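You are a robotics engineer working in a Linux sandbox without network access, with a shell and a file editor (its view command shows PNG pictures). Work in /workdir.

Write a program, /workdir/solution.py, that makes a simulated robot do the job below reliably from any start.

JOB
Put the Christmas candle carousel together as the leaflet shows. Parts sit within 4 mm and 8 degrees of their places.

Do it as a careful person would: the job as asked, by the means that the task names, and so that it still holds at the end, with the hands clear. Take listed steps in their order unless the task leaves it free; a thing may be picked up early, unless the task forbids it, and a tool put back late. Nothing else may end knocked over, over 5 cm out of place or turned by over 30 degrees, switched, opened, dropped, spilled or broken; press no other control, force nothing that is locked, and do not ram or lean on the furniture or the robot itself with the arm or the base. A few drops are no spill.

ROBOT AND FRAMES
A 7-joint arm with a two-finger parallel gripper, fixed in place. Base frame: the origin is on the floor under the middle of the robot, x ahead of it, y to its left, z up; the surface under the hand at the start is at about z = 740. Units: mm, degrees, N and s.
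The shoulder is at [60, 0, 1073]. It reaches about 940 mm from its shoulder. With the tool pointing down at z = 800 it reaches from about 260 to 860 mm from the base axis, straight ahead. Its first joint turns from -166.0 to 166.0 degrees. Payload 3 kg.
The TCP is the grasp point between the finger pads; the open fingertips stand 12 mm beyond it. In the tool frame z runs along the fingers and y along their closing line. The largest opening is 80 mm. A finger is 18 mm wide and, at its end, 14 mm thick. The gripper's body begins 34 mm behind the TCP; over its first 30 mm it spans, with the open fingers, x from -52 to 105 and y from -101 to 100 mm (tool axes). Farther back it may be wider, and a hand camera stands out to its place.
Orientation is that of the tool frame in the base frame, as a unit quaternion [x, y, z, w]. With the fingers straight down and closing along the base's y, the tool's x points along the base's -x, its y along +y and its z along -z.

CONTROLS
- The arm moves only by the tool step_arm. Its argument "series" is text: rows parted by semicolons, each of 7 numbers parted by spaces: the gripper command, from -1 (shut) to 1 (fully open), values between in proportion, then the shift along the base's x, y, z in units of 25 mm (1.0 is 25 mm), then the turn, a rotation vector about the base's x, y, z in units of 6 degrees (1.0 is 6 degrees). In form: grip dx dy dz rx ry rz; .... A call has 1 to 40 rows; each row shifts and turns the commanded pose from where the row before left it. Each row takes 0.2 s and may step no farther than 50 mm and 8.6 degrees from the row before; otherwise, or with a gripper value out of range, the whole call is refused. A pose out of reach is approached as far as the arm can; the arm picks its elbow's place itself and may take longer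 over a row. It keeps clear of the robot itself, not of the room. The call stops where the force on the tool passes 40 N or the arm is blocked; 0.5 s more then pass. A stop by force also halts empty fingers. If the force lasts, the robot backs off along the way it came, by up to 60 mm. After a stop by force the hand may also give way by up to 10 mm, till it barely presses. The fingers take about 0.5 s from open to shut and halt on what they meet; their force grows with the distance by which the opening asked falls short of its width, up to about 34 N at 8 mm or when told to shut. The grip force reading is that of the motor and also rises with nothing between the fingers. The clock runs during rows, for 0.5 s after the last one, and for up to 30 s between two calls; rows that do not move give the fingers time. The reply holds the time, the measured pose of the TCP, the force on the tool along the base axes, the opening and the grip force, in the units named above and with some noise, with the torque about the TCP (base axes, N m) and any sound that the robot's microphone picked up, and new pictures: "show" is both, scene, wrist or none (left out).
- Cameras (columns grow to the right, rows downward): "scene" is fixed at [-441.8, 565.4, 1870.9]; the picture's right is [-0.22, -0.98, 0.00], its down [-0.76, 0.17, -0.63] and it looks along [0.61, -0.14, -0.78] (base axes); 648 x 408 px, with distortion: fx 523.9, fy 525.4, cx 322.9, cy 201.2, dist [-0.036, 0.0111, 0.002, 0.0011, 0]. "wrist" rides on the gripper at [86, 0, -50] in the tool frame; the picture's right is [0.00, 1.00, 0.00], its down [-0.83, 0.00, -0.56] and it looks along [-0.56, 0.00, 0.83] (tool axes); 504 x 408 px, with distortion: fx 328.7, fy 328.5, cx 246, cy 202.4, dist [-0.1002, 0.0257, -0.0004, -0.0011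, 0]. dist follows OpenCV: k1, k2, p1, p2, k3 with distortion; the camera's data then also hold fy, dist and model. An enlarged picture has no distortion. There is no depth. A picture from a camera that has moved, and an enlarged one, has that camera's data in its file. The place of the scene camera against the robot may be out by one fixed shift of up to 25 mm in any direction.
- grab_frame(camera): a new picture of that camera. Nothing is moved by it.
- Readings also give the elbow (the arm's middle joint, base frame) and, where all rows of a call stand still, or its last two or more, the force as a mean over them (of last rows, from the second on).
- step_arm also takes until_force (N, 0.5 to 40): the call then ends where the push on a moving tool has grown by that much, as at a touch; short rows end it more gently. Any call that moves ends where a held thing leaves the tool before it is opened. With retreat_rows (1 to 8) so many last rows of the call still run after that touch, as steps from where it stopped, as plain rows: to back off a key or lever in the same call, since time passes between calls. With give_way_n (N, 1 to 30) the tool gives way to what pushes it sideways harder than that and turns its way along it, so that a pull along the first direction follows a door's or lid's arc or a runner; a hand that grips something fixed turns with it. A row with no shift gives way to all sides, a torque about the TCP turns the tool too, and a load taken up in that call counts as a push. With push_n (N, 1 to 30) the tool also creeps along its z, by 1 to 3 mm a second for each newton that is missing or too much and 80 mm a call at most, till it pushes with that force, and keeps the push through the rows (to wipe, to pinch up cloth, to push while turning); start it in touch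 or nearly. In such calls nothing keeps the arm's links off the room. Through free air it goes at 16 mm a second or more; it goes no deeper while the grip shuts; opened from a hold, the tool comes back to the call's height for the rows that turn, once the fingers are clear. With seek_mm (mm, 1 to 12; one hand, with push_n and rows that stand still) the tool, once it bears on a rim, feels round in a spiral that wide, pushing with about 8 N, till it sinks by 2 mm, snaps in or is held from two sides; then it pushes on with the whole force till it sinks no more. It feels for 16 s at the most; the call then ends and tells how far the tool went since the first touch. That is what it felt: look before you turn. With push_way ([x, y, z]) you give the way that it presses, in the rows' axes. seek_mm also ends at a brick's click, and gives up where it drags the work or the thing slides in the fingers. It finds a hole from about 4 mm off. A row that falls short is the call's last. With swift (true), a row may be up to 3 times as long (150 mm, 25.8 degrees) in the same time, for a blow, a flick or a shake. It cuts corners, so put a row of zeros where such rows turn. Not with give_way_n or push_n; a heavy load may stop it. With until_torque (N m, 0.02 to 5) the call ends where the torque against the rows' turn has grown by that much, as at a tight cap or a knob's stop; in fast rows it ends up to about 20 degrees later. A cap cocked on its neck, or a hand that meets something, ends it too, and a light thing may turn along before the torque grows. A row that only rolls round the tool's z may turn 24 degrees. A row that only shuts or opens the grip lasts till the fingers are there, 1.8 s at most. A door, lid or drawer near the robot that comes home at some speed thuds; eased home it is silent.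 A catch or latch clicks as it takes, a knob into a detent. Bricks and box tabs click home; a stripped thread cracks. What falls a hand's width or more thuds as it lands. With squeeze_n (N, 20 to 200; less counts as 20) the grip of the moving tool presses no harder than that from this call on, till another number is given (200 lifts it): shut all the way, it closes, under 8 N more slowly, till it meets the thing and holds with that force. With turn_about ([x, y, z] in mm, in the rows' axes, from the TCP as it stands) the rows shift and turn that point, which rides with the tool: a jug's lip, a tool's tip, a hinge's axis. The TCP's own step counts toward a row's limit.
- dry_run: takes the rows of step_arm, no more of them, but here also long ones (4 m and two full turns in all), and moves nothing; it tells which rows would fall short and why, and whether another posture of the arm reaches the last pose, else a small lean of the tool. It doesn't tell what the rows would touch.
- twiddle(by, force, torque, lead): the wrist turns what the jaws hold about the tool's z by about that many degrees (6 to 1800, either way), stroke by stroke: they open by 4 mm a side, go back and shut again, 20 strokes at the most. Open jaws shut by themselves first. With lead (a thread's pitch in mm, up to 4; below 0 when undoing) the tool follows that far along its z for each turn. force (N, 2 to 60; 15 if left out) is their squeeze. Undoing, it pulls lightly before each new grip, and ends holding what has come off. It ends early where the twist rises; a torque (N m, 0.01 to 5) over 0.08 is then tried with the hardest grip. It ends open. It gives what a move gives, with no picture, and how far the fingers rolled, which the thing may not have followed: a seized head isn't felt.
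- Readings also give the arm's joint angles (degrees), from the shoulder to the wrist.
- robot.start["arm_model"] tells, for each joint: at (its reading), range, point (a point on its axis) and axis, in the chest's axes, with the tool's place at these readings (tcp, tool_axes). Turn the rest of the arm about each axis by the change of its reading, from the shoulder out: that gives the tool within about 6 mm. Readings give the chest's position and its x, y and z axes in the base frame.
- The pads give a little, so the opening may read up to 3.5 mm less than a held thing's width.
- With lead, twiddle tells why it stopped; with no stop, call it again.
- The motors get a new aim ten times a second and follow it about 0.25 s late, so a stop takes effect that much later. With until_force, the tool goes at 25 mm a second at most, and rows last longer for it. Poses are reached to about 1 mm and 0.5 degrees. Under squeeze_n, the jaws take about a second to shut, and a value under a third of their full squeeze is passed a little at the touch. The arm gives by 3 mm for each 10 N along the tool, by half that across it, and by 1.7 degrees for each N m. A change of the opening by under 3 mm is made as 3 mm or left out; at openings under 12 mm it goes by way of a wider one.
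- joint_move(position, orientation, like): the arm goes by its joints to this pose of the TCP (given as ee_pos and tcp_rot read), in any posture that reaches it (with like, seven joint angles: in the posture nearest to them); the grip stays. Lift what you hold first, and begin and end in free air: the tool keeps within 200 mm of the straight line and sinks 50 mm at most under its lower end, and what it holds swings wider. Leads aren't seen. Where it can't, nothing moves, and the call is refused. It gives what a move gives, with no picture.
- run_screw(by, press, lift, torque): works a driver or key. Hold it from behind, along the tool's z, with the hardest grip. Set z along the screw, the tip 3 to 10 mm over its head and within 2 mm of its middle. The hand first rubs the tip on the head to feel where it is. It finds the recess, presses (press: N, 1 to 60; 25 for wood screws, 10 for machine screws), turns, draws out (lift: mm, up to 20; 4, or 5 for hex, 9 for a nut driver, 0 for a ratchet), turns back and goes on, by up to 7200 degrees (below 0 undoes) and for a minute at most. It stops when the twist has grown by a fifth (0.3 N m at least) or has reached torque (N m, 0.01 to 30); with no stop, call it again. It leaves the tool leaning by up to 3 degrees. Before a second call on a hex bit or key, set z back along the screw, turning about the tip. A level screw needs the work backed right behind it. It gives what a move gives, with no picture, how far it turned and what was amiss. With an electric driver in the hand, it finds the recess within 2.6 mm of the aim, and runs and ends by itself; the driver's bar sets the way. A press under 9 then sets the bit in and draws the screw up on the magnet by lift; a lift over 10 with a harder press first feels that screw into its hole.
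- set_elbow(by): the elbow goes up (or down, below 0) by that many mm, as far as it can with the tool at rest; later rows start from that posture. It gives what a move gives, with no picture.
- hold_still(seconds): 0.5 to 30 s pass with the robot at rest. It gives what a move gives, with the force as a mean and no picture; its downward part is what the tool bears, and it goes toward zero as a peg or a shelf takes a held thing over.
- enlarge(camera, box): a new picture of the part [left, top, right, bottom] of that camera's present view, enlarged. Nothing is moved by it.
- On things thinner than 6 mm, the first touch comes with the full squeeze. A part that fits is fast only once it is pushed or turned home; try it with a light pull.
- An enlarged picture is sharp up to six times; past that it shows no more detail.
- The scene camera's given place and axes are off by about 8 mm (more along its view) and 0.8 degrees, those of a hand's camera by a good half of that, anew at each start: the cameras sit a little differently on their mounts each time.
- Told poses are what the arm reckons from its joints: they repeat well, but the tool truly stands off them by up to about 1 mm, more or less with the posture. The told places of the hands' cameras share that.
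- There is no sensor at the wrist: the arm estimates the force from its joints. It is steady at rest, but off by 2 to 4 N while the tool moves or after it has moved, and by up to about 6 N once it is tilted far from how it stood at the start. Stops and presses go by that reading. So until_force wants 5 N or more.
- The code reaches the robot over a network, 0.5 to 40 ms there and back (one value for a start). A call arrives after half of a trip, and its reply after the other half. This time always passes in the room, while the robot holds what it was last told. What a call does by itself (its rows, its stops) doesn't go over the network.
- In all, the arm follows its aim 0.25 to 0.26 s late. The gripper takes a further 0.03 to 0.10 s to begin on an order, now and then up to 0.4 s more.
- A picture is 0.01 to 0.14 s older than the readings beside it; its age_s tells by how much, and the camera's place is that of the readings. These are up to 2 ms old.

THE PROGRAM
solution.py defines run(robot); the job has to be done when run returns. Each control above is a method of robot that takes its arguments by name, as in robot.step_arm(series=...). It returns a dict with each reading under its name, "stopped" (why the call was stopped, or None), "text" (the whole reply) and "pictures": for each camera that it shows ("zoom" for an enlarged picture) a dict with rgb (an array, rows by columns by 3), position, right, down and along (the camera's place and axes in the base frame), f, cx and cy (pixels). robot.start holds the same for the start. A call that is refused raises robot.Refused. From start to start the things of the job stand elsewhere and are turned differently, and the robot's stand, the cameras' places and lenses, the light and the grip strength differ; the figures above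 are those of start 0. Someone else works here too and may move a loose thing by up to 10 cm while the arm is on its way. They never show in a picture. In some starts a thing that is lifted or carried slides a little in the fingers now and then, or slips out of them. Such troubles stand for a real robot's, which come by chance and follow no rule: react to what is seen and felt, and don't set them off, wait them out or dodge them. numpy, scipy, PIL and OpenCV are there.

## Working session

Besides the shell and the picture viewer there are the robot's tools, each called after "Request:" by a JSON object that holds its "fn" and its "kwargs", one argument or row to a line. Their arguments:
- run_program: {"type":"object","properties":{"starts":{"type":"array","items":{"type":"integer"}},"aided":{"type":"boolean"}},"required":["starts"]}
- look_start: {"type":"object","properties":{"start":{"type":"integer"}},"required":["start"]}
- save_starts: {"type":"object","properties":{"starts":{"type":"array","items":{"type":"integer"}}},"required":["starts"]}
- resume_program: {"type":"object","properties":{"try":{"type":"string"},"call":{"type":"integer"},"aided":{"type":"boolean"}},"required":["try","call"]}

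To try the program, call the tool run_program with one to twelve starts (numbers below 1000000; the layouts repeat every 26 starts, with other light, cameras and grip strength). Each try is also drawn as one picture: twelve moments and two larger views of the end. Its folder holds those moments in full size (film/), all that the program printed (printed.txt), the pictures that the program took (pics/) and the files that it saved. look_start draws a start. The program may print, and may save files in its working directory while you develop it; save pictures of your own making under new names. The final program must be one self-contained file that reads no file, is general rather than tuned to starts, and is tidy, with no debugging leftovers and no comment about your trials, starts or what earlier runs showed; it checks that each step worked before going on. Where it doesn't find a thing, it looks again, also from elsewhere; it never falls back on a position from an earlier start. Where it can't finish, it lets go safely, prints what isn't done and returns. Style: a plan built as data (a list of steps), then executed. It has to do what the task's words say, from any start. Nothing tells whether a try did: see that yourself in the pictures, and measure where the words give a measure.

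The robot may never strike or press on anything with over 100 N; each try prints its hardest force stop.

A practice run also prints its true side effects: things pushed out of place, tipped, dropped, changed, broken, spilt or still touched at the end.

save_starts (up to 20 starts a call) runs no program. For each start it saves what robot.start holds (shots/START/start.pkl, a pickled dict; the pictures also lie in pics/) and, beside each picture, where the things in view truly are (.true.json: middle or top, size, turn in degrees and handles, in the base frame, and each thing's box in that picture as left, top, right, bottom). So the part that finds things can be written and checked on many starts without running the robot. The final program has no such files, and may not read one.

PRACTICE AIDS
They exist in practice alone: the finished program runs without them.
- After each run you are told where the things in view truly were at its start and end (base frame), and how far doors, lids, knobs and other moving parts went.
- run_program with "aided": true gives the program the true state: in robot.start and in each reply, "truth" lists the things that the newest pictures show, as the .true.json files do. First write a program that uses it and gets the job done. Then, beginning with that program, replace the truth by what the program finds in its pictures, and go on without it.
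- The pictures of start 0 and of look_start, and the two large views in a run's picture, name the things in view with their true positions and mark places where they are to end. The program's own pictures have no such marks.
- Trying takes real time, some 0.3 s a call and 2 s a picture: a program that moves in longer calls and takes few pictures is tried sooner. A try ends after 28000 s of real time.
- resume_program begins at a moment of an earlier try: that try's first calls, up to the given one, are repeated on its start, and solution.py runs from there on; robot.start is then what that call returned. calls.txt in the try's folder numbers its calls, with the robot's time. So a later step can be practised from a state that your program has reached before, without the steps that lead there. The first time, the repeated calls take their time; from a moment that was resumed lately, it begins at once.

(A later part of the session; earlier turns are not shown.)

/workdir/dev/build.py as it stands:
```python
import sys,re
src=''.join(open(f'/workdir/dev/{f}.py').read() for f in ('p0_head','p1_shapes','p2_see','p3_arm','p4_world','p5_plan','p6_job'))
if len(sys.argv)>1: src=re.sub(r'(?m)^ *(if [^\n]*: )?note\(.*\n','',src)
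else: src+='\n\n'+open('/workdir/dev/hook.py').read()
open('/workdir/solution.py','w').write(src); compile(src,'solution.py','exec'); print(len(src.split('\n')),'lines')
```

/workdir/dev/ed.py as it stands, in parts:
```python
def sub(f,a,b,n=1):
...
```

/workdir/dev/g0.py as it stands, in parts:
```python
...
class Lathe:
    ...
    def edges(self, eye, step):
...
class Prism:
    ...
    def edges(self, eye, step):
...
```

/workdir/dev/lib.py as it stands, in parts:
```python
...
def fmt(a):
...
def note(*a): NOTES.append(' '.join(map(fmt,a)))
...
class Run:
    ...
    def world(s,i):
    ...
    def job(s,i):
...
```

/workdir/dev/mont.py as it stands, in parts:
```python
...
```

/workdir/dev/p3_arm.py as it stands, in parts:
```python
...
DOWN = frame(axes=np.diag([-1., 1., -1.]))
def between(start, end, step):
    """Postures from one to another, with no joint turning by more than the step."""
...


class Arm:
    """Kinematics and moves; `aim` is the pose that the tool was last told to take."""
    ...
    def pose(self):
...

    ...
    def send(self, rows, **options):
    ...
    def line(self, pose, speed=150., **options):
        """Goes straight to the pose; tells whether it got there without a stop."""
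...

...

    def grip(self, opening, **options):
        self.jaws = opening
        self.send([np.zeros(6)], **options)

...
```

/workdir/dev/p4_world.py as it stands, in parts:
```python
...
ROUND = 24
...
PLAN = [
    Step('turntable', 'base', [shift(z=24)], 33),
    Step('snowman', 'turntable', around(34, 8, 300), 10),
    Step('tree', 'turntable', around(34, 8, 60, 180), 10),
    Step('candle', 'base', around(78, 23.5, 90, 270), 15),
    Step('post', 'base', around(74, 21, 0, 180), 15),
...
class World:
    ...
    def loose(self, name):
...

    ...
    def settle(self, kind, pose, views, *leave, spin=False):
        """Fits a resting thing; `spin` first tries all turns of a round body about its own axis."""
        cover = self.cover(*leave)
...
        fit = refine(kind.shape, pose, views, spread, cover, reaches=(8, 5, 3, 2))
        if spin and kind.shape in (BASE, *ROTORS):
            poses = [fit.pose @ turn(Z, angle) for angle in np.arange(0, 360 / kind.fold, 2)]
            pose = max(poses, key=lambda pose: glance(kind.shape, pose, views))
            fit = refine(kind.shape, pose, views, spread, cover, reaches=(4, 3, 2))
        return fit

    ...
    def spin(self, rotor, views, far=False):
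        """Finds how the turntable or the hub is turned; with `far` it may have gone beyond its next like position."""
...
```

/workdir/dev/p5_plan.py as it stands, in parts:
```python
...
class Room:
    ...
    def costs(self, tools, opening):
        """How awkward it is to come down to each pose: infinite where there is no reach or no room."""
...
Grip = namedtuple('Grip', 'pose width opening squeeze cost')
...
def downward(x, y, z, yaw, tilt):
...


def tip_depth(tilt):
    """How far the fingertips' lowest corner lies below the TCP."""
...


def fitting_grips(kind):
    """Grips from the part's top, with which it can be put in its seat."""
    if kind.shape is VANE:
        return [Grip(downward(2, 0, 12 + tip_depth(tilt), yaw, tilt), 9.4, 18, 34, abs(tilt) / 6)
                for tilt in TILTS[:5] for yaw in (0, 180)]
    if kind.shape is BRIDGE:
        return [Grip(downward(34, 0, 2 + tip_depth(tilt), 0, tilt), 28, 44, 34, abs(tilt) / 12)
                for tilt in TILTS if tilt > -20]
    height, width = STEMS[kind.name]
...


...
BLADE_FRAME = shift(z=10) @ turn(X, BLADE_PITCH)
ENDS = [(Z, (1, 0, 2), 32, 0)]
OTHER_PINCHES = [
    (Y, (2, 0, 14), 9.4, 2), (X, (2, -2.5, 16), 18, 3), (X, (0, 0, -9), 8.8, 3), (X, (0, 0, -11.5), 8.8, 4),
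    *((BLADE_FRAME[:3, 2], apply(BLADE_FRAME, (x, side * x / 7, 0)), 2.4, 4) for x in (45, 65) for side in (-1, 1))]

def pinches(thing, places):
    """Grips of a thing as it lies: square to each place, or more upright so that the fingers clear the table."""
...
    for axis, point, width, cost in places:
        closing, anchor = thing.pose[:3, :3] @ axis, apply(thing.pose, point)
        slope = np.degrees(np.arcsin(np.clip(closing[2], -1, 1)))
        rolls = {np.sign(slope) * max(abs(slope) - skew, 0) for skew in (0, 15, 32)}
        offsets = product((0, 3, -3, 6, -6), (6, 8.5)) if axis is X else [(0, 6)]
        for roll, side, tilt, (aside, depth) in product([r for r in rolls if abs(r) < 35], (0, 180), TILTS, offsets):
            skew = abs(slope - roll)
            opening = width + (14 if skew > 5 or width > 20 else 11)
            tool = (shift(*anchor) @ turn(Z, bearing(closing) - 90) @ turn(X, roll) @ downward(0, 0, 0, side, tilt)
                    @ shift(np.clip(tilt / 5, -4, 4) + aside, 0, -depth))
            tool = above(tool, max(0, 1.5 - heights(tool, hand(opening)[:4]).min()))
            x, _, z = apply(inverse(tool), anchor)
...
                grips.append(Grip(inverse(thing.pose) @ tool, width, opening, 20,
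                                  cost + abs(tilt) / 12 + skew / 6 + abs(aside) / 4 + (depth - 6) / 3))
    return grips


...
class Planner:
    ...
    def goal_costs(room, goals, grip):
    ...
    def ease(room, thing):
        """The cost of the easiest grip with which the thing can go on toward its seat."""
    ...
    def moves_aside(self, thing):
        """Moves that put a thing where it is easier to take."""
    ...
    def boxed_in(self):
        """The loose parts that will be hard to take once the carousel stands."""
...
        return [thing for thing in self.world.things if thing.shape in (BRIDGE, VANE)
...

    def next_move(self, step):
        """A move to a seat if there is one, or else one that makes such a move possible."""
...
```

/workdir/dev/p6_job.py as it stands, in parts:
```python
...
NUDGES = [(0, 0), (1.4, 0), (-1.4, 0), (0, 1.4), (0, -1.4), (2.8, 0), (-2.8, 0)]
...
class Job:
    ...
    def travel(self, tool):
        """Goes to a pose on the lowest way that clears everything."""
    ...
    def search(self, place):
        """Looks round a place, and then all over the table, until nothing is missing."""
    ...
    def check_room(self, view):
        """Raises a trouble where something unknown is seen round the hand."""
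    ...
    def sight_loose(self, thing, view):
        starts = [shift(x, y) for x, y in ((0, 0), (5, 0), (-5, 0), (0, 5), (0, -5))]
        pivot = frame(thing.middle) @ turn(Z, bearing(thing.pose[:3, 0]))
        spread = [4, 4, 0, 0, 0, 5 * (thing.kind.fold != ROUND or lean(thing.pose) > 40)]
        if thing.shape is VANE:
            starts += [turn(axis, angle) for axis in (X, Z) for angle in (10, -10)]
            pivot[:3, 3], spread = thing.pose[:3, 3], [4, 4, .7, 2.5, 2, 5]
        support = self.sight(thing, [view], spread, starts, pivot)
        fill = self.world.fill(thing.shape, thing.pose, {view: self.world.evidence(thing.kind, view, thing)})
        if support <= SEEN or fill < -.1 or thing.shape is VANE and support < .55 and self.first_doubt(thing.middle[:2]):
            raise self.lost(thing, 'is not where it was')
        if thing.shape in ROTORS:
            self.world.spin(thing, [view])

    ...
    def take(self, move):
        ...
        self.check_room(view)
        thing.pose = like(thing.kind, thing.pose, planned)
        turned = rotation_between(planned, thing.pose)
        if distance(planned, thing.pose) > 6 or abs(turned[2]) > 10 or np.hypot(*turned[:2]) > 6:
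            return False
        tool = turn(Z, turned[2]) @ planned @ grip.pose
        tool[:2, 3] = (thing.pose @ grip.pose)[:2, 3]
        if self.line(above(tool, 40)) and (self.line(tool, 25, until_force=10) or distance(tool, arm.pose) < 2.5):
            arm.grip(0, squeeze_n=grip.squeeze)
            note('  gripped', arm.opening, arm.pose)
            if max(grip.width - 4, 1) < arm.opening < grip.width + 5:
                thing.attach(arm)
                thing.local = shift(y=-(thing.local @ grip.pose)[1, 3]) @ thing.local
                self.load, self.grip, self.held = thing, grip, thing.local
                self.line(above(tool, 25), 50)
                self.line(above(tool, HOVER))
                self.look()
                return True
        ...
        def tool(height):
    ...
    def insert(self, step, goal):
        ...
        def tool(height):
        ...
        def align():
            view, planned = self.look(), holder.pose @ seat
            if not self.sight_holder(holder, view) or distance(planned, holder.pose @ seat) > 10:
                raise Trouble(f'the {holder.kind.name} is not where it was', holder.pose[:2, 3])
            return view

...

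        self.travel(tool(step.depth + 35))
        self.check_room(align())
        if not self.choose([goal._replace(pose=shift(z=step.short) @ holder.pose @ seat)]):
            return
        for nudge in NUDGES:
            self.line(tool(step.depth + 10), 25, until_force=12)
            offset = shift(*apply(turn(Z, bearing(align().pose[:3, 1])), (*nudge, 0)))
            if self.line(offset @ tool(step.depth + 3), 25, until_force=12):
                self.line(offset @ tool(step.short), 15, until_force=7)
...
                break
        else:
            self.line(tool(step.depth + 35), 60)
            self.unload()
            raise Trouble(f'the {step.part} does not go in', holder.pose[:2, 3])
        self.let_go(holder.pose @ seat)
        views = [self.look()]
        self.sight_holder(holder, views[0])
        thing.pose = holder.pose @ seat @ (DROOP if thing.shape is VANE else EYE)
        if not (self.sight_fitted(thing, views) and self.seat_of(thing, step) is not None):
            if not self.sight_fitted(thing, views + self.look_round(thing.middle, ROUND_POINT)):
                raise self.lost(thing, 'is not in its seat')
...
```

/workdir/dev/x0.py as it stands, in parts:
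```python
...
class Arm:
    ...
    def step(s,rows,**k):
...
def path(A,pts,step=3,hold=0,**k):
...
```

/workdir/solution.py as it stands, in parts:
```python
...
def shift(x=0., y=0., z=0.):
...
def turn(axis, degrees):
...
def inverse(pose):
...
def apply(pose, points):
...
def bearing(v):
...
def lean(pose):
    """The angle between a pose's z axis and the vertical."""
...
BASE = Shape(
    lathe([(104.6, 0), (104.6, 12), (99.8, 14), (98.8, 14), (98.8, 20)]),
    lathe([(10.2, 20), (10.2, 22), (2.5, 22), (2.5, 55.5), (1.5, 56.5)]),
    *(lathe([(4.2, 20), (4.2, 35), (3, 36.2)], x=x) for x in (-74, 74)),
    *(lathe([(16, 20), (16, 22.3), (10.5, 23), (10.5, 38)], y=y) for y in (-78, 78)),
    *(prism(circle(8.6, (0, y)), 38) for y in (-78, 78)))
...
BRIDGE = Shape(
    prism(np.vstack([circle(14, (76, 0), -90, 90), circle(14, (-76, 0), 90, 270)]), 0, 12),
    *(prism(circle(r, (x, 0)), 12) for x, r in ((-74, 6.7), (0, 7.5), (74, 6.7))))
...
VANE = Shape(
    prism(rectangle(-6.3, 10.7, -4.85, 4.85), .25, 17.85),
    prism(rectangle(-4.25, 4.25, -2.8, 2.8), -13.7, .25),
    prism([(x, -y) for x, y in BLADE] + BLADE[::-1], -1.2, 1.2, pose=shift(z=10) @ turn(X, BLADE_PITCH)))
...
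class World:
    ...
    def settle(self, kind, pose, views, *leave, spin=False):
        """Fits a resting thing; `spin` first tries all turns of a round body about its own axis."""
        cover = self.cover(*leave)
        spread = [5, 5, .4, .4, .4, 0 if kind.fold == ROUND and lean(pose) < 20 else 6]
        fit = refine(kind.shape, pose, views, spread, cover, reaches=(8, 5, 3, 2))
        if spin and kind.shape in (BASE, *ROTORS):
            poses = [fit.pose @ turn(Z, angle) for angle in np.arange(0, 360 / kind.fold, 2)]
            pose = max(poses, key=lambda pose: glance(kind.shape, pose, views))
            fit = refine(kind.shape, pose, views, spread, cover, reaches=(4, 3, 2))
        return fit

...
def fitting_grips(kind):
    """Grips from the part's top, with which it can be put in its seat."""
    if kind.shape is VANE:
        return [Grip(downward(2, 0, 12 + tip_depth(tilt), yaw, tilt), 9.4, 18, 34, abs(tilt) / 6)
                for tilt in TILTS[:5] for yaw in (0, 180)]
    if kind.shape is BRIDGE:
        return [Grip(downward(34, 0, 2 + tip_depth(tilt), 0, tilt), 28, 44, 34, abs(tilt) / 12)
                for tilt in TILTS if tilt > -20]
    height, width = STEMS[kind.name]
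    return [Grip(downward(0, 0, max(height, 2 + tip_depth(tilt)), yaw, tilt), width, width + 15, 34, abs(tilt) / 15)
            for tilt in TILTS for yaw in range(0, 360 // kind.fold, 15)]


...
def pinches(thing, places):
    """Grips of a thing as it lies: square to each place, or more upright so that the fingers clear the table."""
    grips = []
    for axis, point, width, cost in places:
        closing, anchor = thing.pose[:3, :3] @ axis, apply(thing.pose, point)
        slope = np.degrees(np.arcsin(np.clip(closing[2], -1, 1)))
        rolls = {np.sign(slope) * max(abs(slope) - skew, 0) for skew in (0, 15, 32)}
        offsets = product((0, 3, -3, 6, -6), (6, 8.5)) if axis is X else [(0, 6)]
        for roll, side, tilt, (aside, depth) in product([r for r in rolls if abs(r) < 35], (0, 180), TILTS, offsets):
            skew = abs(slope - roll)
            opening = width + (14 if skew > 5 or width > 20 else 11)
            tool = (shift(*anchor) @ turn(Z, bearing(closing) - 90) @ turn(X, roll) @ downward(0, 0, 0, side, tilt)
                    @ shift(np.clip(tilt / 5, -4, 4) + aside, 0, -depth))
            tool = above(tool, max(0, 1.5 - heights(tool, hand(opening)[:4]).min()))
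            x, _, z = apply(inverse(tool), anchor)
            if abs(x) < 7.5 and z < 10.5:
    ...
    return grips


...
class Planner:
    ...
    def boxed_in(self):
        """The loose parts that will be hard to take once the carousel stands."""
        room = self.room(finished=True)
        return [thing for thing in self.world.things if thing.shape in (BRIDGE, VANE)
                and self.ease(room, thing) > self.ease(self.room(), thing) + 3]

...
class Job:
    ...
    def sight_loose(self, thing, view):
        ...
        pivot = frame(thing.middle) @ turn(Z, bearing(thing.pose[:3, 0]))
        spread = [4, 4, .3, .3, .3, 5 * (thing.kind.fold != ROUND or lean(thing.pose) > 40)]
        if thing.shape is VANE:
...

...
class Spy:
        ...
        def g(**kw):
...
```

Request:
{"fn": "resume_program", "kwargs": {
  "try": "020_start17",
  "call": 282
}}

```text
start 17: the program ran to its end; ended at 621 s after 188 calls; force stops 1, the hardest at 40 N; side effects: cc candle0 is still touched; picture: runs/021_start17/film.png
truly, at the start (base frame, mm): carousel base middle [405.0, 275.0, 768.0], turned -142.0 degrees; carousel turntable middle [239.0, 750.0, 813.0], turned 162.0 degrees; wooden tree middle [324.0, 625.0, 769.0], turned -145.0 degrees; wooden snowman middle [780.0, 166.0, 764.0], turned -124.0 degrees; carousel post middle [207.0, 548.0, 811.0], turned -50.0 degrees; carousel candle middle [279.0, 463.0, 781.0], turned -50.0 degrees; carousel post middle [243.0, 506.0, 811.0], turned -50.0 degrees; carousel candle middle [314.0, 421.0, 781.0], turned -50.0 degrees; carousel bridge middle [196.0, 390.0, 746.0], turned -34.0 degrees; fan hub middle [692.0, -25.0, 762.0], turned 84.0 degrees; fan vane middle [762.0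, 276.0, 752.0], turned 58.0 degrees; fan vane middle [628.0, 385.0, 751.0], turned 72.0 degrees; fan vane middle [650.0, 258.0, 751.0], turned -61.0 degrees; fan vane middle [587.0, 77.0, 752.0], turned 95.0 degrees; fan vane middle [472.0, 125.0, 752.0], turned -142.0 degrees; fan vane middle [840.0, -79.0, 752.0], turned -157.0 degrees
truly, at the end (base frame, mm): carousel base middle [407.0, 279.0, 768.0], turned -147.0 degrees; carousel turntable middle [407.0, 278.0, 837.0], turned 151.0 degrees; wooden tree middle [378.0, 261.0, 801.0], turned 51.0 degrees; wooden tree middle [406.0, 312.0, 801.0], turned 158.0 degrees; wooden snowman middle [436.0, 262.0, 796.0], turned -138.0 degrees; carousel candle middle [450.0, 213.0, 826.0], turned -34.0 degrees; carousel bridge middle [196.0, 390.0, 746.0], turned -34.0 degrees; fan hub middle [692.0, -25.0, 762.0], turned 84.0 degrees; fan vane middle [762.0, 276.0, 752.0], turned 58.0 degrees; fan vane middle [593.0, 402.0, 752.0], turned 148.0 degrees; fan vane middle [463.0, 495.0, 751.0], turned -62.0 degrees; fan vane middle [587.0, 77.0, 752.0], turned 95.0 degrees; fan vane middle [46.0, 689.0, 751.0], turned -94.0 degrees; fan vane middle [840.0, -79.0, 752.0], turned -157.0 degrees; vane holder middle [689.0, 124.0, 751.0], turned -45.0 degrees
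[[-9.900e-01  1.200e-01  0.000e+00  4.530e+02]
 [ 1.200e-01  9.900e-01  0.000e+00  2.152e+02]
 [-0.000e+00  0.000e+00 -1.000e+00  8.394e+02]
 [ 0.000e+00  0.000e+00  0.000e+00  1.000e+00]] [[-9.900e-01  1.200e-01  0.000e+00  4.526e+02]
 [ 1.200e-01  9.900e-01  0.000e+00  2.136e+02]
 [ 0.000e+00  0.000e+00 -1.000e+00  0.000e+00]
 [ 0.000e+00  0.000e+00  0.000e+00  1.000e+00]]
7 (-0.4,-0.4)>(-0.4,-0.5):13 (0.5,0.1)>(1.1,0.1):11 (-1.2,-0.4)>(-1.0,-0.4):13 (-0.6,1.1)>(-0.7,1.2):13 (-0.4,-1.6)>(-0.3,-1.3):13 (1.6,-0.4)>(1.6,-0.6):-0 (-1.6,-0.8)>(-1.6,-0.6):13 (-0.1,0.4)>(0.6,0.5):12 (-0.4,-2.8)>(-0.1,-2.6):13 (2.4,-0.9)>(2.3,-0.7):-0 (-0.1,-3.3)>(-0.1,-3.0):13
15 (-0.1,-0.8)>(0.8,-1.4):0 (1.1,-1.1)>(0.4,-1.0):-1 (-1.3,-0.6)>(-0.5,-1.1):-2 (-0.1,0.1)>(-0.3,-0.4):11 (0.1,-1.7)>(-0.4,-1.6):-1 (1.6,-0.8)>(1.3,-0.9):11 (-1.6,-1.1)>(-1.5,-1.4):0 (0.3,0.7)>(0.1,-0.1):12 (0.1,-2.1)>(-0.5,-2.7):-1 (2.8,-1.2)>(2.4,-1.2):12 (0.7,-3.3)>(0.0,-2.9):-0
gw (0.3,-1.1)>(0.0,-1.9):0 (0.8,-1.4)>(0.6,-2.0):0 (-1.7,-1.5)>(-0.5,-2.1):0 (0.6,-1.0)>(-0.2,-1.6):10 (0.8,-3.5)>(0.1,-3.2):1 (1.6,-2.1)>(1.5,-2.0):11 (-1.9,-2.2)>(-1.3,-2.2):1 (-0.1,-0.4)>(-0.4,-0.7):11 (0.1,-3.5)>(-0.2,-3.3):0 (2.4,-2.4)>(2.4,-2.2):12 (0.4,-4.2)>(0.1,-3.8):0
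clock: 610.5
ee_pos: [451.5, 213.4, 810.8]
tcp_rot: [0.061, 0.998, -0.003, 0.001]
ft_force: [0.5, 1.7, 2.2]
mean force: [-0.28, -0.1, 7.12]
torque: [-0.31, 0.15, 0.21]
opening: 13.9
grasp_force: 32.0
joint angles: [25.7, 14.8, 2.5, 147.1, -3.0, 18.1, 37.9]
elbow: [203.0, 73.2, 1356.8]
joints allow a
seek S3s (0.0,-1.4)>(0.3,-2.7):-3 S5s (1.2,0.2)>(0.2,-3.0):-2 S6s (-1.4,-0.2)>(0.5,-2.7):-3 S6s (-0.2,1.3)>(0.4,-2.8):-3 S4s (0.4,-0.6)>(0.7,-3.0):-3 S4s (1.9,0.6)>(0.8,-2.5):-3 (-1.4,0.0)>(-1.4,-0.2):2 S4s (0.0,1.8)>(-1.3,0.2):-3 S3s (-0.3,-1.8)>(-0.7,-1.0):-3 S4s (2.5,0.4)>(-1.1,-0.2):-4 S4s (0.1,-2.4)>(-0.9,-1.3):-3
```

```bash
cd /workdir/dev && cp sol_020.py ../solution.py
cat ed.py && cat > e1.py <<'E'
from ed import *
# heights of things on the table are not fitted
sub('p4_world.py',"""        spread = [5, 5, .4, .4, .4, 0 if kind.fold == ROUND and lean(pose) < 20 else 6]""",
"""        spread = [5, 5, *[.4 * (kind.shape is VANE)] * 3, 0 if kind.fold == ROUND and lean(pose) < 20 else 6]""")
sub('p6_job.py',"spread = [4, 4, .3, .3, .3, 5 * (thing","spread = [4, 4, 0, 0, 0, 5 * (thing")
# boxed in
sub('p5_plan.py',"""        room = self.room(finished=True)
        return [thing for thing in self.world.things if thing.shape in (BRIDGE, VANE)
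                and self.ease(room, thing) > self.ease(self.room(), thing) + 3]""",
"""        now, then = self.room(), self.room(finished=True)
        return [thing for thing in self.world.things if thing.shape in (BRIDGE, VANE)
                and self.ease(then, thing) >= self.ease(now, thing) + 3]""")
# reaching grips
sub('p5_plan.py',"""    return [Grip(downward(0, 0, max(height, 2 + tip_depth(tilt)), yaw, tilt), width, width + 15, 34, abs(tilt) / 15)
            for tilt in TILTS for yaw in range(0, 360 // kind.fold, 15)]""",
"""    ways = [(tilt, 0) for tilt in TILTS] + [(tilt, 6 * np.sign(tilt)) for tilt in TILTS if abs(tilt) > 30]
    return [Grip(turn(Z, yaw) @ downward(short, 0, max(height, 2 + tip_depth(tilt)), 0, tilt),
                 width, width + 15 - abs(short), 34, abs(tilt) / 15 + abs(short) / 2)
            for tilt, short in ways for yaw in range(0, 360 // kind.fold, 15)]""")
# pinch validation
sub('p5_plan.py',"""            x, _, z = apply(inverse(tool), anchor)
            if abs(x) < 7.5 and z < 10.5:
""","""            x, _, z = apply(inverse(tool), anchor)
            points = apply(inverse(tool), edges)
            pinched = edges[(np.abs(points[:, 0]) < 10) & (points[:, 2] < 13)] @ closing
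            if abs(x) < 7.5 and z < 10.5 and pinched.size and np.ptp(pinched) < width + 1.5:
""")
sub('p5_plan.py',"""    grips = []
    for axis, point""","""    grips, edges = [], apply(thing.pose, thing.shape.edges[:, :3])
    for axis, point""")
# seek
sub('p3_arm.py',"""    def grip(self, opening""",'''    def seek(self):
        """Feels round for a hole while pressing lightly down, and sinks into it."""
        self.send([np.zeros(6)] * 3, push_n=8, seek_mm=3, push_way=[0, 0, -1])
        self.aim = self.pose

    def grip(self, opening''')
between('p6_job.py',"        for nudge in NUDGES:","        else:\n            self.line(tool(step.depth + 35), 60)","""        for nudge in NUDGES:
            self.line(tool(step.depth + 10), 25, until_force=12)
            offset = shift(*apply(turn(Z, bearing(align().pose[:3, 1])), (*nudge, 0)))
            if self.line(offset @ tool(step.depth + 3), 25, until_force=12):
                self.line(offset @ tool(step.short), 15, until_force=7)
                if not inside() and holder.shape is BASE:
                    note('  seek', self.arm.pose[2, 3] - tool(step.short)[2, 3])
                    self.arm.seek()
            note('  inserted', self.arm.pose[2, 3] - tool(step.short)[2, 3], np.array(nudge), np.array(self.arm.now['ft_force']), self.arm.pose)
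            if inside():
                break
""")
sub('p6_job.py',"""        self.travel(tool(step.depth + 35))
        self.check_room(align())""","""        def inside():
            return self.arm.pose[2, 3] - tool(step.short)[2, 3] < min(5, .45 * (step.depth - step.short))

        self.travel(tool(step.depth + 35))
        self.check_room(align())""")
E
python3 e1.py; sed -n '/def insert/,/def seat_of/p' p6_job.py; cat > t9.py <<'E'
from lib import *
for tilt in (46,-46): T=downward(6*np.sign(tilt),0,31,0,tilt); print(tilt,apply(inverse(T),(0,0,27)))
r=Run('020_start12'); j=r.job(14); W=j.world; P=j.planner
v=min(W.loose('vane'),key=lambda t:np.linalg.norm(t.pose[:2,3]-(917,216)))
room=P.room()
for pl in ENDS+OTHER_PINCHES:
    G=pinches(v,[pl]); c=np.array([room.costs([v.pose@g.pose],g.opening)[0]+g.cost for g in G])
    print(pl[2],np.round(pl[1]),len(G),[(round(c[i],1),fmt(v.pose@G[i].pose),apply(inverse(G[i].pose),pl[1]).round(1)) for i in np.argsort(c)[:3] if c[i]<99])
E
python3 t9.py
```

```text
def sub(f,a,b,n=1):
    s=open('/workdir/dev/'+f).read(); assert s.count(a)>=1,(f,a); open('/workdir/dev/'+f,'w').write(s.replace(a,b) if n==0 else s.replace(a,b,n))
def between(f,a,b,new):
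    s=open('/workdir/dev/'+f).read(); i=s.index(a); j=s.index(b,i+1) if b else len(s); open('/workdir/dev/'+f,'w').write(s[:i]+new+s[j:])
    def insert(self, step, goal):
        """Puts the part in the hand in its seat, and sees where it has come to rest."""
        thing, holder = self.load, goal.holder
        seat = inverse(holder.pose) @ goal.lands

        def tool(height):
            return shift(z=height) @ holder.pose @ seat @ inverse(thing.local)

        def align():
            view, planned = self.look(), holder.pose @ seat
            if not self.sight_holder(holder, view) or distance(planned, holder.pose @ seat) > 10:
                raise Trouble(f'the {holder.kind.name} is not where it was', holder.pose[:2, 3])
            return view

        def inside():
            return self.arm.pose[2, 3] - tool(step.short)[2, 3] < min(5, .45 * (step.depth - step.short))

        self.travel(tool(step.depth + 35))
        self.check_room(align())
        if not self.choose([goal._replace(pose=shift(z=step.short) @ holder.pose @ seat)]):
            return
        for nudge in NUDGES:
            self.line(tool(step.depth + 10), 25, until_force=12)
            offset = shift(*apply(turn(Z, bearing(align().pose[:3, 1])), (*nudge, 0)))
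            if self.line(offset @ tool(step.depth + 3), 25, until_force=12):
                self.line(offset @ tool(step.short), 15, until_force=7)
                if not inside() and holder.shape is BASE:
                    note('  seek', self.arm.pose[2, 3] - tool(step.short)[2, 3])
                    self.arm.seek()
            note('  inserted', self.arm.pose[2, 3] - tool(step.short)[2, 3], np.array(nudge), np.array(self.arm.now['ft_force']), self.arm.pose)
            if inside():
                break
        else:
            self.line(tool(step.depth + 35), 60)
            self.unload()
            raise Trouble(f'the {step.part} does not go in', holder.pose[:2, 3])
        self.let_go(holder.pose @ seat)
        views = [self.look()]
        self.sight_holder(holder, views[0])
        thing.pose = holder.pose @ seat @ (DROOP if thing.shape is VANE else EYE)
        if not (self.sight_fitted(thing, views) and self.seat_of(thing, step) is not None):
            if not self.sight_fitted(thing, views + self.look_round(thing.middle, ROUND_POINT)):
                raise self.lost(thing, 'is not in its seat')
        if thing.shape in ROTORS:
            self.world.spin(thing, views)

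    def seat_of(self, thing, step, slack=1.):
46 [1.29 0.   7.09]
-46 [-1.29  0.    7.09]
32 [1 0 2] 40 []
9.4 [ 2  0 14] 0 []
18 [ 2. -2. 16.] 12 []
8.8 [ 0  0 -9] 14 []
8.8 [  0.   0. -12.] 34 []
2.4 [45. -6.  7.] 60 []
2.4 [45.  6. 13.] 20 []
2.4 [65. -8.  6.] 60 []
2.4 [65.  8. 14.] 22 []
```

```bash
cd /workdir/dev && cat > e1.py <<'E'
from ed import *
between('p5_plan.py',"    (Y, (2, 0, 14), 9.4, 2)","    *((BLADE_FRAME","""    (Y, (2, 0, 14), 9.4, 2), (X, (2, -2.5, 16), 18, 3), (X, (0, 0, -9), 8.8, 3), (X, (0, -1.5, -12), 8.8, 4),
""")
sub('p5_plan.py',"product((0, 3, -3, 6, -6), (6, 8.5))","product(range(-6, 7, 2), (6, 8))")
E
python3 e1.py; python3 t9.py
```

```text
46 [1.29 0.   7.09]
-46 [-1.29  0.    7.09]
32 [1 0 2] 40 []
9.4 [ 2  0 14] 0 []
18 [ 2. -2. 16.] 16 []
8.8 [ 0  0 -9] 23 []
8.8 [  0.  -2. -12.] 101 [(np.float64(14.4), '(901.5 212.9 756.5|11.7 -36.0 180.0)', array([-2.5,  0. ,  9.5])), (np.float64(15.1), '(899.9 212.5 756.5|11.7 -36.0 180.0)', array([-1.2,  0. , 10.4])), (np.float64(15.2), '(900.3 212.6 756.5|11.7 -36.0 180.0)', array([-1.6,  0. , 10.2]))]
2.4 [45. -6.  7.] 60 []
2.4 [45.  6. 13.] 20 []
2.4 [65. -8.  6.] 60 []
2.4 [65.  8. 14.] 22 []
```

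```bash
cd /workdir/dev && cat > dry.py <<'E'
from lib import *
import glob
def dry(j,s):
    W=j.world; out=[]; t=time.time()
    def apply_move(m,tag):
        c=j.planner.goal_costs(j.planner.room(m.thing),m.goals,m.grip); g=m.goals[c.argmin()]
        if tag[0]=='E' or m.cost>9 or (not g.holder and g.lands[2,3]<750): out.append(f"{tag}{'' if g.holder else '^' if g.lands[2,3]>750 else '*'}{m.grip.width:.0f}:{m.cost:.0f}/{lean(m.thing.pose@m.spin@m.grip.pose@DOWN):.0f}")
        m.thing.holder=g.holder; m.thing.pose=g.lands; return g
    for k in range(8):
        ms=[]
        for x in j.planner.boxed_in():
            ms=j.planner.moves_aside(x)
            if ms: apply_move(ms[0],'E'+x.kind.name[:1]); break
            out.append('E-none')
        if not ms: break
    for step in [s for s in PLAN for _ in s.seats]:
        for k in range(5):
            try: m=j.planner.next_move(step)
            except Trouble as e:
                L=W.loose(step.part); out.append('FAIL '+' '.join(fmt(x.pose) for x in L)); break
            if apply_move(m,step.part[:1]).holder: break
        else: out.append('LOOP')
        if out and out[-1].startswith('FAIL'): break
    print(s,len(W.things),round(time.time()-t),'s:',' '.join(out),flush=True)
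def latest(s):
    return os.path.basename(os.path.dirname(sorted(glob.glob(f'/workdir/runs/0??_start{s}/shots.pkl'))[-1]))
if __name__=='__main__':
  for s in eval(sys.argv[1]):
    r=Run(latest(s)); i=min(k for k in range(len(r.shots)) if len(r.shots[k]['things'])>=20 or k==len(r.shots)-1); dry(r.job(i),s)
E
(OMP_NUM_THREADS=1 timeout 560 python3 dry.py "[12,15,25,14,0,1,2,3,4,5,6,7,8]" > d1.txt 2>&1 &) ; OMP_NUM_THREADS=1 timeout 560 python3 dry.py "[9,10,11,13,16,17,18,19,20,21,22,23,24]" > d2.txt 2>&1; cat d1.txt d2.txt | cut -c1-250
```

```text
12 20 52 s: Ev*2:9/28 Ev^18:11/17 Ev*9:21/36
15 20 85 s: Ev*2:11/26 Ev*9:10/9 Ev*2:8/28
25 20 57 s: Ev*9:13/0 Ev*2:8/28 t24:10/56
14 20 44 s: E-none Ev*32:10/0 E-none Ev*2:11/23 E-none FAIL (183.1 460.1 739.0|148.0 0.1 -0.1)
0 20 76 s: Eb*28:10/36 Ev*9:14/0 Ev*2:12/13 v^32:10/0
1 20 64 s: Ev*2:11/23 v^32:10/12
2 20 56 s: E-none
3 20 91 s: Ev*2:10/13 Ev*2:10/30
9 20 53 s: Ev*2:21/36
10 20 56 s: Ev*2:12/23 Ev*32:10/12
11 20 92 s: Eb*28:9/24 Ev*2:11/23 Ev*9:14/0 Ev*2:11/23
13 20 52 s: Ev*2:12/23 v^32:9/0
16 20 102 s: Ev*2:11/23 Ev*9:14/36 Ev*9:14/12
17 20 112 s: Ev*2:11/23 Ev*9:13/0 Ev*32:9/0
18 20 80 s: E-none Ev*2:10/13 E-none
```

```bash
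cd /workdir/dev && (OMP_NUM_THREADS=1 timeout 1500 python3 dry.py "[4,5,6,7,8,19,20,21,22,23,24]" > d1.txt 2>&1 &); cat > pin.py <<'E'
import glob,re,sys
for f in sorted(glob.glob(f'/workdir/runs/{sys.argv[1]}_start*/log.txt')):
    L=open(f).read().split('\n')
    for i,l in enumerate(L):
        m=re.search(r'move vane (2\.40|8\.80|18) (\S+) \((.*?)\) tool \((.*?)\)',l)
        if m:
            out=[]
            for k in L[i+1:]:
                if ' move ' in k: break
                if 'gripped ' in k: out.append('g'+k.split()[2])
                if 'slid' in k: out.append('slid'+k.split('|')[1].split(')')[0].replace(' ',','))
                if 'STOP' in k: out.append('STOP')
                if 'TROUBLE' in k: out.append(k.split('TROUBLE')[1][:28])
                if 'unload' in k: out.append('unload')
            print(f.split('/')[3],l.split()[0],m[1],'vroll',m[3].split()[-1],'tool',' '.join(m[4].split('|')[1].split()[1:]),*out)
E
python3 pin.py '0[12][890]' | cut -c1-170
```

```text
018_start0 70 2.40 vroll -89.9 tool -0.0 167.3 g2.50
018_start1 610 18 vroll -28.7 tool 0.0 -180.0 g17.40
018_start10 44 2.40 vroll -80.1 tool 0.0 157.4 g2.00
018_start11 67 2.40 vroll -79.9 tool 0.0 157.2 g2.30
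018_start11 91 2.40 vroll -80.0 tool 0.0 -157.3 g2.00
018_start12 45 2.40 vroll -89.9 tool 0.0 -152.3 g2.00
018_start4 45 2.40 vroll -79.9 tool 0.0 157.3 g2.60
019_start14 66 2.40 vroll -80.0 tool 0.0 157.3 g2.70 unload
019_start14 868 18 vroll -28.0 tool 0.0 -180.0  the vane is not where it wa  no vane can be taken
019_start14 918 8.80 vroll -90.0 tool -24.0 180.0 g8.40 unload
019_start14 940 2.40 vroll -89.3 tool 0.0 -151.6
019_start14 946 2.40 vroll -80.0 tool -11.1 -157.0 g2.30
019_start14 972 2.40 vroll -90.0 tool 0.0 -152.4
019_start14 991 2.40 vroll -79.9 tool 0.0 -157.2 g2.30
019_start14 1013 2.40 vroll -90.0 tool 0.0 -152.4
019_start14 1018 2.40 vroll -79.5 tool 0.0 -156.8 g2.70
019_start14 1039 2.40 vroll -90.0 tool 0.0 -152.4 g1.90
019_start14 1060 2.40 vroll -90.0 tool 0.0 -152.4 g2.30
019_start14 1081 2.40 vroll -90.0 tool 0.0 -152.4 g2.30
019_start14 1102 2.40 vroll -90.0 tool 0.0 -152.4 g1.90
019_start14 1123 2.40 vroll -90.0 tool 0.0 -152.4
019_start14 1127 2.40 vroll -79.5 tool 0.0 -156.8 STOP g2.30
019_start14 1148 2.40 vroll -90.0 tool 0.0 -152.4 g2.30
019_start14 1170 2.40 vroll -90.0 tool 0.0 -152.4
019_start14 1174 2.40 vroll -79.5 tool 0.0 -156.8 STOP g2.30
019_start14 1195 2.40 vroll -90.0 tool 0.0 -152.4
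019_start14 1199 2.40 vroll -79.7 tool 0.0 -157.0 g2.30
019_start14 1220 2.40 vroll -90.0 tool 0.0 -152.4
019_start14 1225 2.40 vroll -79.4 tool 0.0 -156.7 g2.30
019_start14 1246 2.40 vroll -90.0 tool 0.0 -152.4 g1.90
019_start15 45 2.40 vroll -79.9 tool -11.1 156.8 g2.20
019_start15 679 2.40 vroll -85.9 tool 0.0 148.9 g1.90
019_start16 627 18 vroll -45.0 tool 24.0 180.0  the vane is not where it wa
019_start16 642 8.80 vroll -79.8 tool 0.0 -180.0  something has been moved
019_start16 656 8.80 vroll -78.3 tool 0.0 -180.0 g8.40
019_start16 982 18 vroll -26.6 tool 0.0 -180.0 g8.40  the vane could not be gripp
019_start16 1024 18 vroll -27.5 tool 0.0 180.0 g8.40  the vane could not be gripp
019_start16 1113 18 vroll -28.0 tool 0.0 180.0 g17.10
019_start17 45 2.40 vroll -80.0 tool 0.0 157.3 g2.50
019_start17 67 8.80 vroll -80.1 tool 0.0 -180.0 g8.40
019_start19 591 18 vroll -41.2 tool 0.0 -180.0  the vane is not where it wa
019_start19 608 18 vroll -28.0 tool -0.0 -180.0  the vane is not where it wa
019_start19 624 18 vroll -28.0 tool 0.0 -180.0  the vane is not where it wa
019_start19 664 2.40 vroll -80.0 tool 0.0 157.3 g2.10
019_start3 746 2.40 vroll -90.7 tool 0.0 153.0 g2.00
019_start3 821 2.40 vroll -89.8 tool 0.0 -167.2 g2.00  something has been moved unload
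020_start12 45 2.40 vroll -89.8 tool 0.0 -152.2 g2.00
020_start12 596 18 vroll -39.9 tool -11.7 168.0 g17.40
020_start12 646 8.80 vroll -90.0 tool -36.0 180.0 g0.60  the vane could not be gripp  no vane can be taken  no vane can be taken  no vane can be taken  no vane can be tak
020_start14 66 2.40 vroll -79.9 tool 0.0 157.2 g2.30 slid0.6,-2.4,-14.6
020_start15 45 2.40 vroll -79.8 tool -11.0 156.7 g2.20 slid-1.8,-3.4,-13.6
020_start15 537 2.40 vroll -90.0 tool 0.0 152.4 g1.90
020_start16 507 8.80 vroll 152.0 tool 35.7 -172.0 g8.40 STOP  the vane slipped out of the
020_start16 530 8.80 vroll 151.9 tool 35.7 -172.1 g8.40
020_start16 679 8.80 vroll 152.0 tool 35.7 -172.1 g8.40
020_start16 764 8.80 vroll -79.3 tool 0.0 -180.0 g8.00 slid1.0,3.2,2.0 slid1.3,0.4,2.8
020_start17 45 2.40 vroll -80.0 tool 0.0 157.3 STOP g2.10 slid3.1,-1.9,-11.8 slid-1.4,-0.0,-4.2
020_start17 67 8.80 vroll -80.0 tool 0.0 -180.0 g8.20
020_start18 576 2.40 vroll -89.9 tool 0.0 -167.3 g1.90 slid-0.9,-3.1,-13.3
020_start21 536 2.40 vroll -90.1 tool 0.0 152.5 g2.20
020_start21 609 2.40 vroll -90.0 tool 0.0 152.4 g2.20
020_start23 67 2.40 vroll -90.2 tool 0.0 152.6 g2.00
020_start24 44 2.40 vroll -89.9 tool 0.0 -152.3  something has been moved
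020_start24 612 2.40 vroll -90.1 tool 0.0 167.5 g2.00 slid2.2,-3.3,-13.7
```

```bash
cd /workdir/dev && cat p0_head.py p3_arm.py > ../solution.py && cat >> ../solution.py <<'E'

def run(robot):
    arm=Arm(robot); arm.jaws=0
    print(np.round(arm.pose[:3,3],1),arm.opening)
    arm.grip(0,squeeze_n=20,give_way_n=8)
    print(arm.now['stopped'],arm.now['ee_pos'],arm.now['tcp_rot'],arm.opening,arm.now['ft_force'],robot.start['tcp_rot'])
    arm.aim=arm.pose; arm.line(shift(z=40)@arm.aim,50); print(arm.opening)
E
```

```text
(no output)
```

Request:
{"fn": "resume_program", "kwargs": {
  "try": "020_start17",
  "call": 52
}}

```text
start 17: the program ran to its end; ended at 94 s after 2 calls; force stops 1, the hardest at 40 N; side effects: cc vane1 is still touched; picture: runs/022_start17/film.png
truly, at the start (base frame, mm): carousel base middle [405.0, 275.0, 768.0], turned -142.0 degrees; carousel turntable middle [239.0, 750.0, 813.0], turned 162.0 degrees; wooden tree middle [324.0, 625.0, 769.0], turned -145.0 degrees; wooden snowman middle [780.0, 166.0, 764.0], turned -124.0 degrees; carousel post middle [207.0, 548.0, 811.0], turned -50.0 degrees; carousel candle middle [279.0, 463.0, 781.0], turned -50.0 degrees; carousel post middle [243.0, 506.0, 811.0], turned -50.0 degrees; carousel candle middle [314.0, 421.0, 781.0], turned -50.0 degrees; carousel bridge middle [196.0, 390.0, 746.0], turned -34.0 degrees; fan hub middle [692.0, -25.0, 762.0], turned 84.0 degrees; fan vane middle [762.0, 276.0, 752.0], turned 58.0 degrees; fan vane middle [628.0, 385.0, 751.0], turned 72.0 degrees; fan vane middle [650.0, 258.0, 751.0], turned -61.0 degrees; fan vane middle [587.0, 77.0, 752.0], turned 95.0 degrees; fan vane middle [472.0, 125.0, 752.0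], turned -142.0 degrees; fan vane middle [840.0, -79.0, 752.0], turned -157.0 degrees
truly, at the end (base frame, mm): carousel base middle [405.0, 275.0, 768.0], turned -142.0 degrees; carousel turntable middle [239.0, 750.0, 813.0], turned 162.0 degrees; wooden tree middle [324.0, 625.0, 769.0], turned -145.0 degrees; wooden snowman middle [780.0, 166.0, 764.0], turned -124.0 degrees; carousel post middle [207.0, 548.0, 811.0], turned -50.0 degrees; carousel candle middle [279.0, 463.0, 781.0], turned -50.0 degrees; carousel post middle [243.0, 506.0, 811.0], turned -50.0 degrees; carousel candle middle [314.0, 421.0, 781.0], turned -50.0 degrees; carousel bridge middle [196.0, 390.0, 746.0], turned -34.0 degrees; fan hub middle [692.0, -25.0, 762.0], turned 84.0 degrees; fan vane middle [762.0, 276.0, 752.0], turned 58.0 degrees; fan vane middle [631.0, 385.0, 793.0], turned 74.0 degrees; fan vane middle [650.0, 258.0, 751.0], turned -61.0 degrees; fan vane middle [587.0, 77.0, 752.0], turned 95.0 degrees; fan vane middle [472.0, 125.0, 752.0], turned -142.0 degrees; fan vane middle [840.0, -79.0, 752.0], turned -157.0 degrees
[636.9 411.  767.7] 16.2
stopped in row 1: the force on the tool passed its limit at 40 N (the readings are from after the stop); the commanded pose is now the measured one [637.2, 411.5, 770.2] [-0.612, 0.765, 0.155, -0.124] 2.1 [0.7, 2.6, 0.9] [-0.612, 0.766, 0.154, -0.123]
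2.1
```

```bash
cd /workdir/dev && cp sol_020.py ../solution.py; cat d1.txt
```

```text
4 20 82 s: Ev*2:10/23 Ev*2:9/28 v^32:10/0
```

```bash
cd /workdir/dev && cat p0_head.py p3_arm.py > ../solution.py && cat >> ../solution.py <<'E'

def run(robot):
    arm=Arm(robot); arm.jaws=7; t=arm.now['clock']
    arm.grip(7,squeeze_n=20)
    print(arm.now['stopped'],arm.now['ee_pos'],arm.opening,arm.now['ft_force'],arm.now['clock']-t)
    arm.line(shift(z=3)@arm.aim,25)
    print(arm.now['stopped'],arm.now['ee_pos'],arm.opening,arm.now['ft_force'])
    arm.grip(0,squeeze_n=20)
    print(arm.now['stopped'],arm.now['ee_pos'],arm.opening,arm.now['ft_force'])
    arm.aim=arm.pose; arm.line(shift(z=40)@arm.aim,50); print(arm.opening)
E
```

```text
(no output)
```

Request:
{"fn": "resume_program", "kwargs": {
  "try": "020_start17",
  "call": 52
}}

```text
start 17: the program ran to its end; ended at 96 s after 4 calls; force stops 0; side effects: cc vane1 is still touched; picture: runs/023_start17/film.png
truly, at the start (base frame, mm): carousel base middle [405.0, 275.0, 768.0], turned -142.0 degrees; carousel turntable middle [239.0, 750.0, 813.0], turned 162.0 degrees; wooden tree middle [324.0, 625.0, 769.0], turned -145.0 degrees; wooden snowman middle [780.0, 166.0, 764.0], turned -124.0 degrees; carousel post middle [207.0, 548.0, 811.0], turned -50.0 degrees; carousel candle middle [279.0, 463.0, 781.0], turned -50.0 degrees; carousel post middle [243.0, 506.0, 811.0], turned -50.0 degrees; carousel candle middle [314.0, 421.0, 781.0], turned -50.0 degrees; carousel bridge middle [196.0, 390.0, 746.0], turned -34.0 degrees; fan hub middle [692.0, -25.0, 762.0], turned 84.0 degrees; fan vane middle [762.0, 276.0, 752.0], turned 58.0 degrees; fan vane middle [628.0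, 385.0, 751.0], turned 72.0 degrees; fan vane middle [650.0, 258.0, 751.0], turned -61.0 degrees; fan vane middle [587.0, 77.0, 752.0], turned 95.0 degrees; fan vane middle [472.0, 125.0, 752.0], turned -142.0 degrees; fan vane middle [840.0, -79.0, 752.0], turned -157.0 degrees
truly, at the end (base frame, mm): carousel base middle [405.0, 275.0, 768.0], turned -142.0 degrees; carousel turntable middle [239.0, 750.0, 813.0], turned 162.0 degrees; wooden tree middle [324.0, 625.0, 769.0], turned -145.0 degrees; wooden snowman middle [780.0, 166.0, 764.0], turned -124.0 degrees; carousel post middle [207.0, 548.0, 811.0], turned -50.0 degrees; carousel candle middle [279.0, 463.0, 781.0], turned -50.0 degrees; carousel post middle [243.0, 506.0, 811.0], turned -50.0 degrees; carousel candle middle [314.0, 421.0, 781.0], turned -50.0 degrees; carousel bridge middle [196.0, 390.0, 746.0], turned -34.0 degrees; fan hub middle [692.0, -25.0, 762.0], turned 84.0 degrees; fan vane middle [762.0, 276.0, 752.0], turned 58.0 degrees; fan vane middle [630.0, 384.0, 793.0], turned 74.0 degrees; fan vane middle [650.0, 258.0, 751.0], turned -61.0 degrees; fan vane middle [587.0, 77.0, 752.0], turned 95.0 degrees; fan vane middle [472.0, 125.0, 752.0], turned -142.0 degrees; fan vane middle [840.0, -79.0, 752.0], turned -157.0 degrees
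None [637.0, 411.0, 768.0] 6.1 [0.0, 0.1, 1.4] 1.5
None [636.7, 410.8, 770.0] 6.1 [1.0, 1.2, 1.0]
None [637.3, 410.6, 771.5] 2.1 [0.9, -0.4, 2.2]
2.1
```

```bash
cd /workdir/dev && cp sol_020.py ../solution.py; cat d1.txt
```

```text
4 20 82 s: Ev*2:10/23 Ev*2:9/28 v^32:10/0
```

```bash
cd /workdir/dev && pkill -f dry.py; cat > e1.py <<'E'
from ed import *
sub('p6_job.py',"""            arm.grip(0, squeeze_n=grip.squeeze)
            note('  gripped'""","""            if grip.width < 3:
                # The pads straighten a leaning blade, which would press its lower edge into the table.
                arm.grip(7, squeeze_n=grip.squeeze)
                self.line(shift(z=3) @ tool, 25)
            arm.grip(0, squeeze_n=grip.squeeze)
            note('  gripped'""")
E
python3 e1.py && python3 build.py && du -sh ../runs && df -h /workdir | tail -1
```

```text
1741 lines
3.9G	../runs
/dev/vda        252G  5.4G   76G   7% /
```

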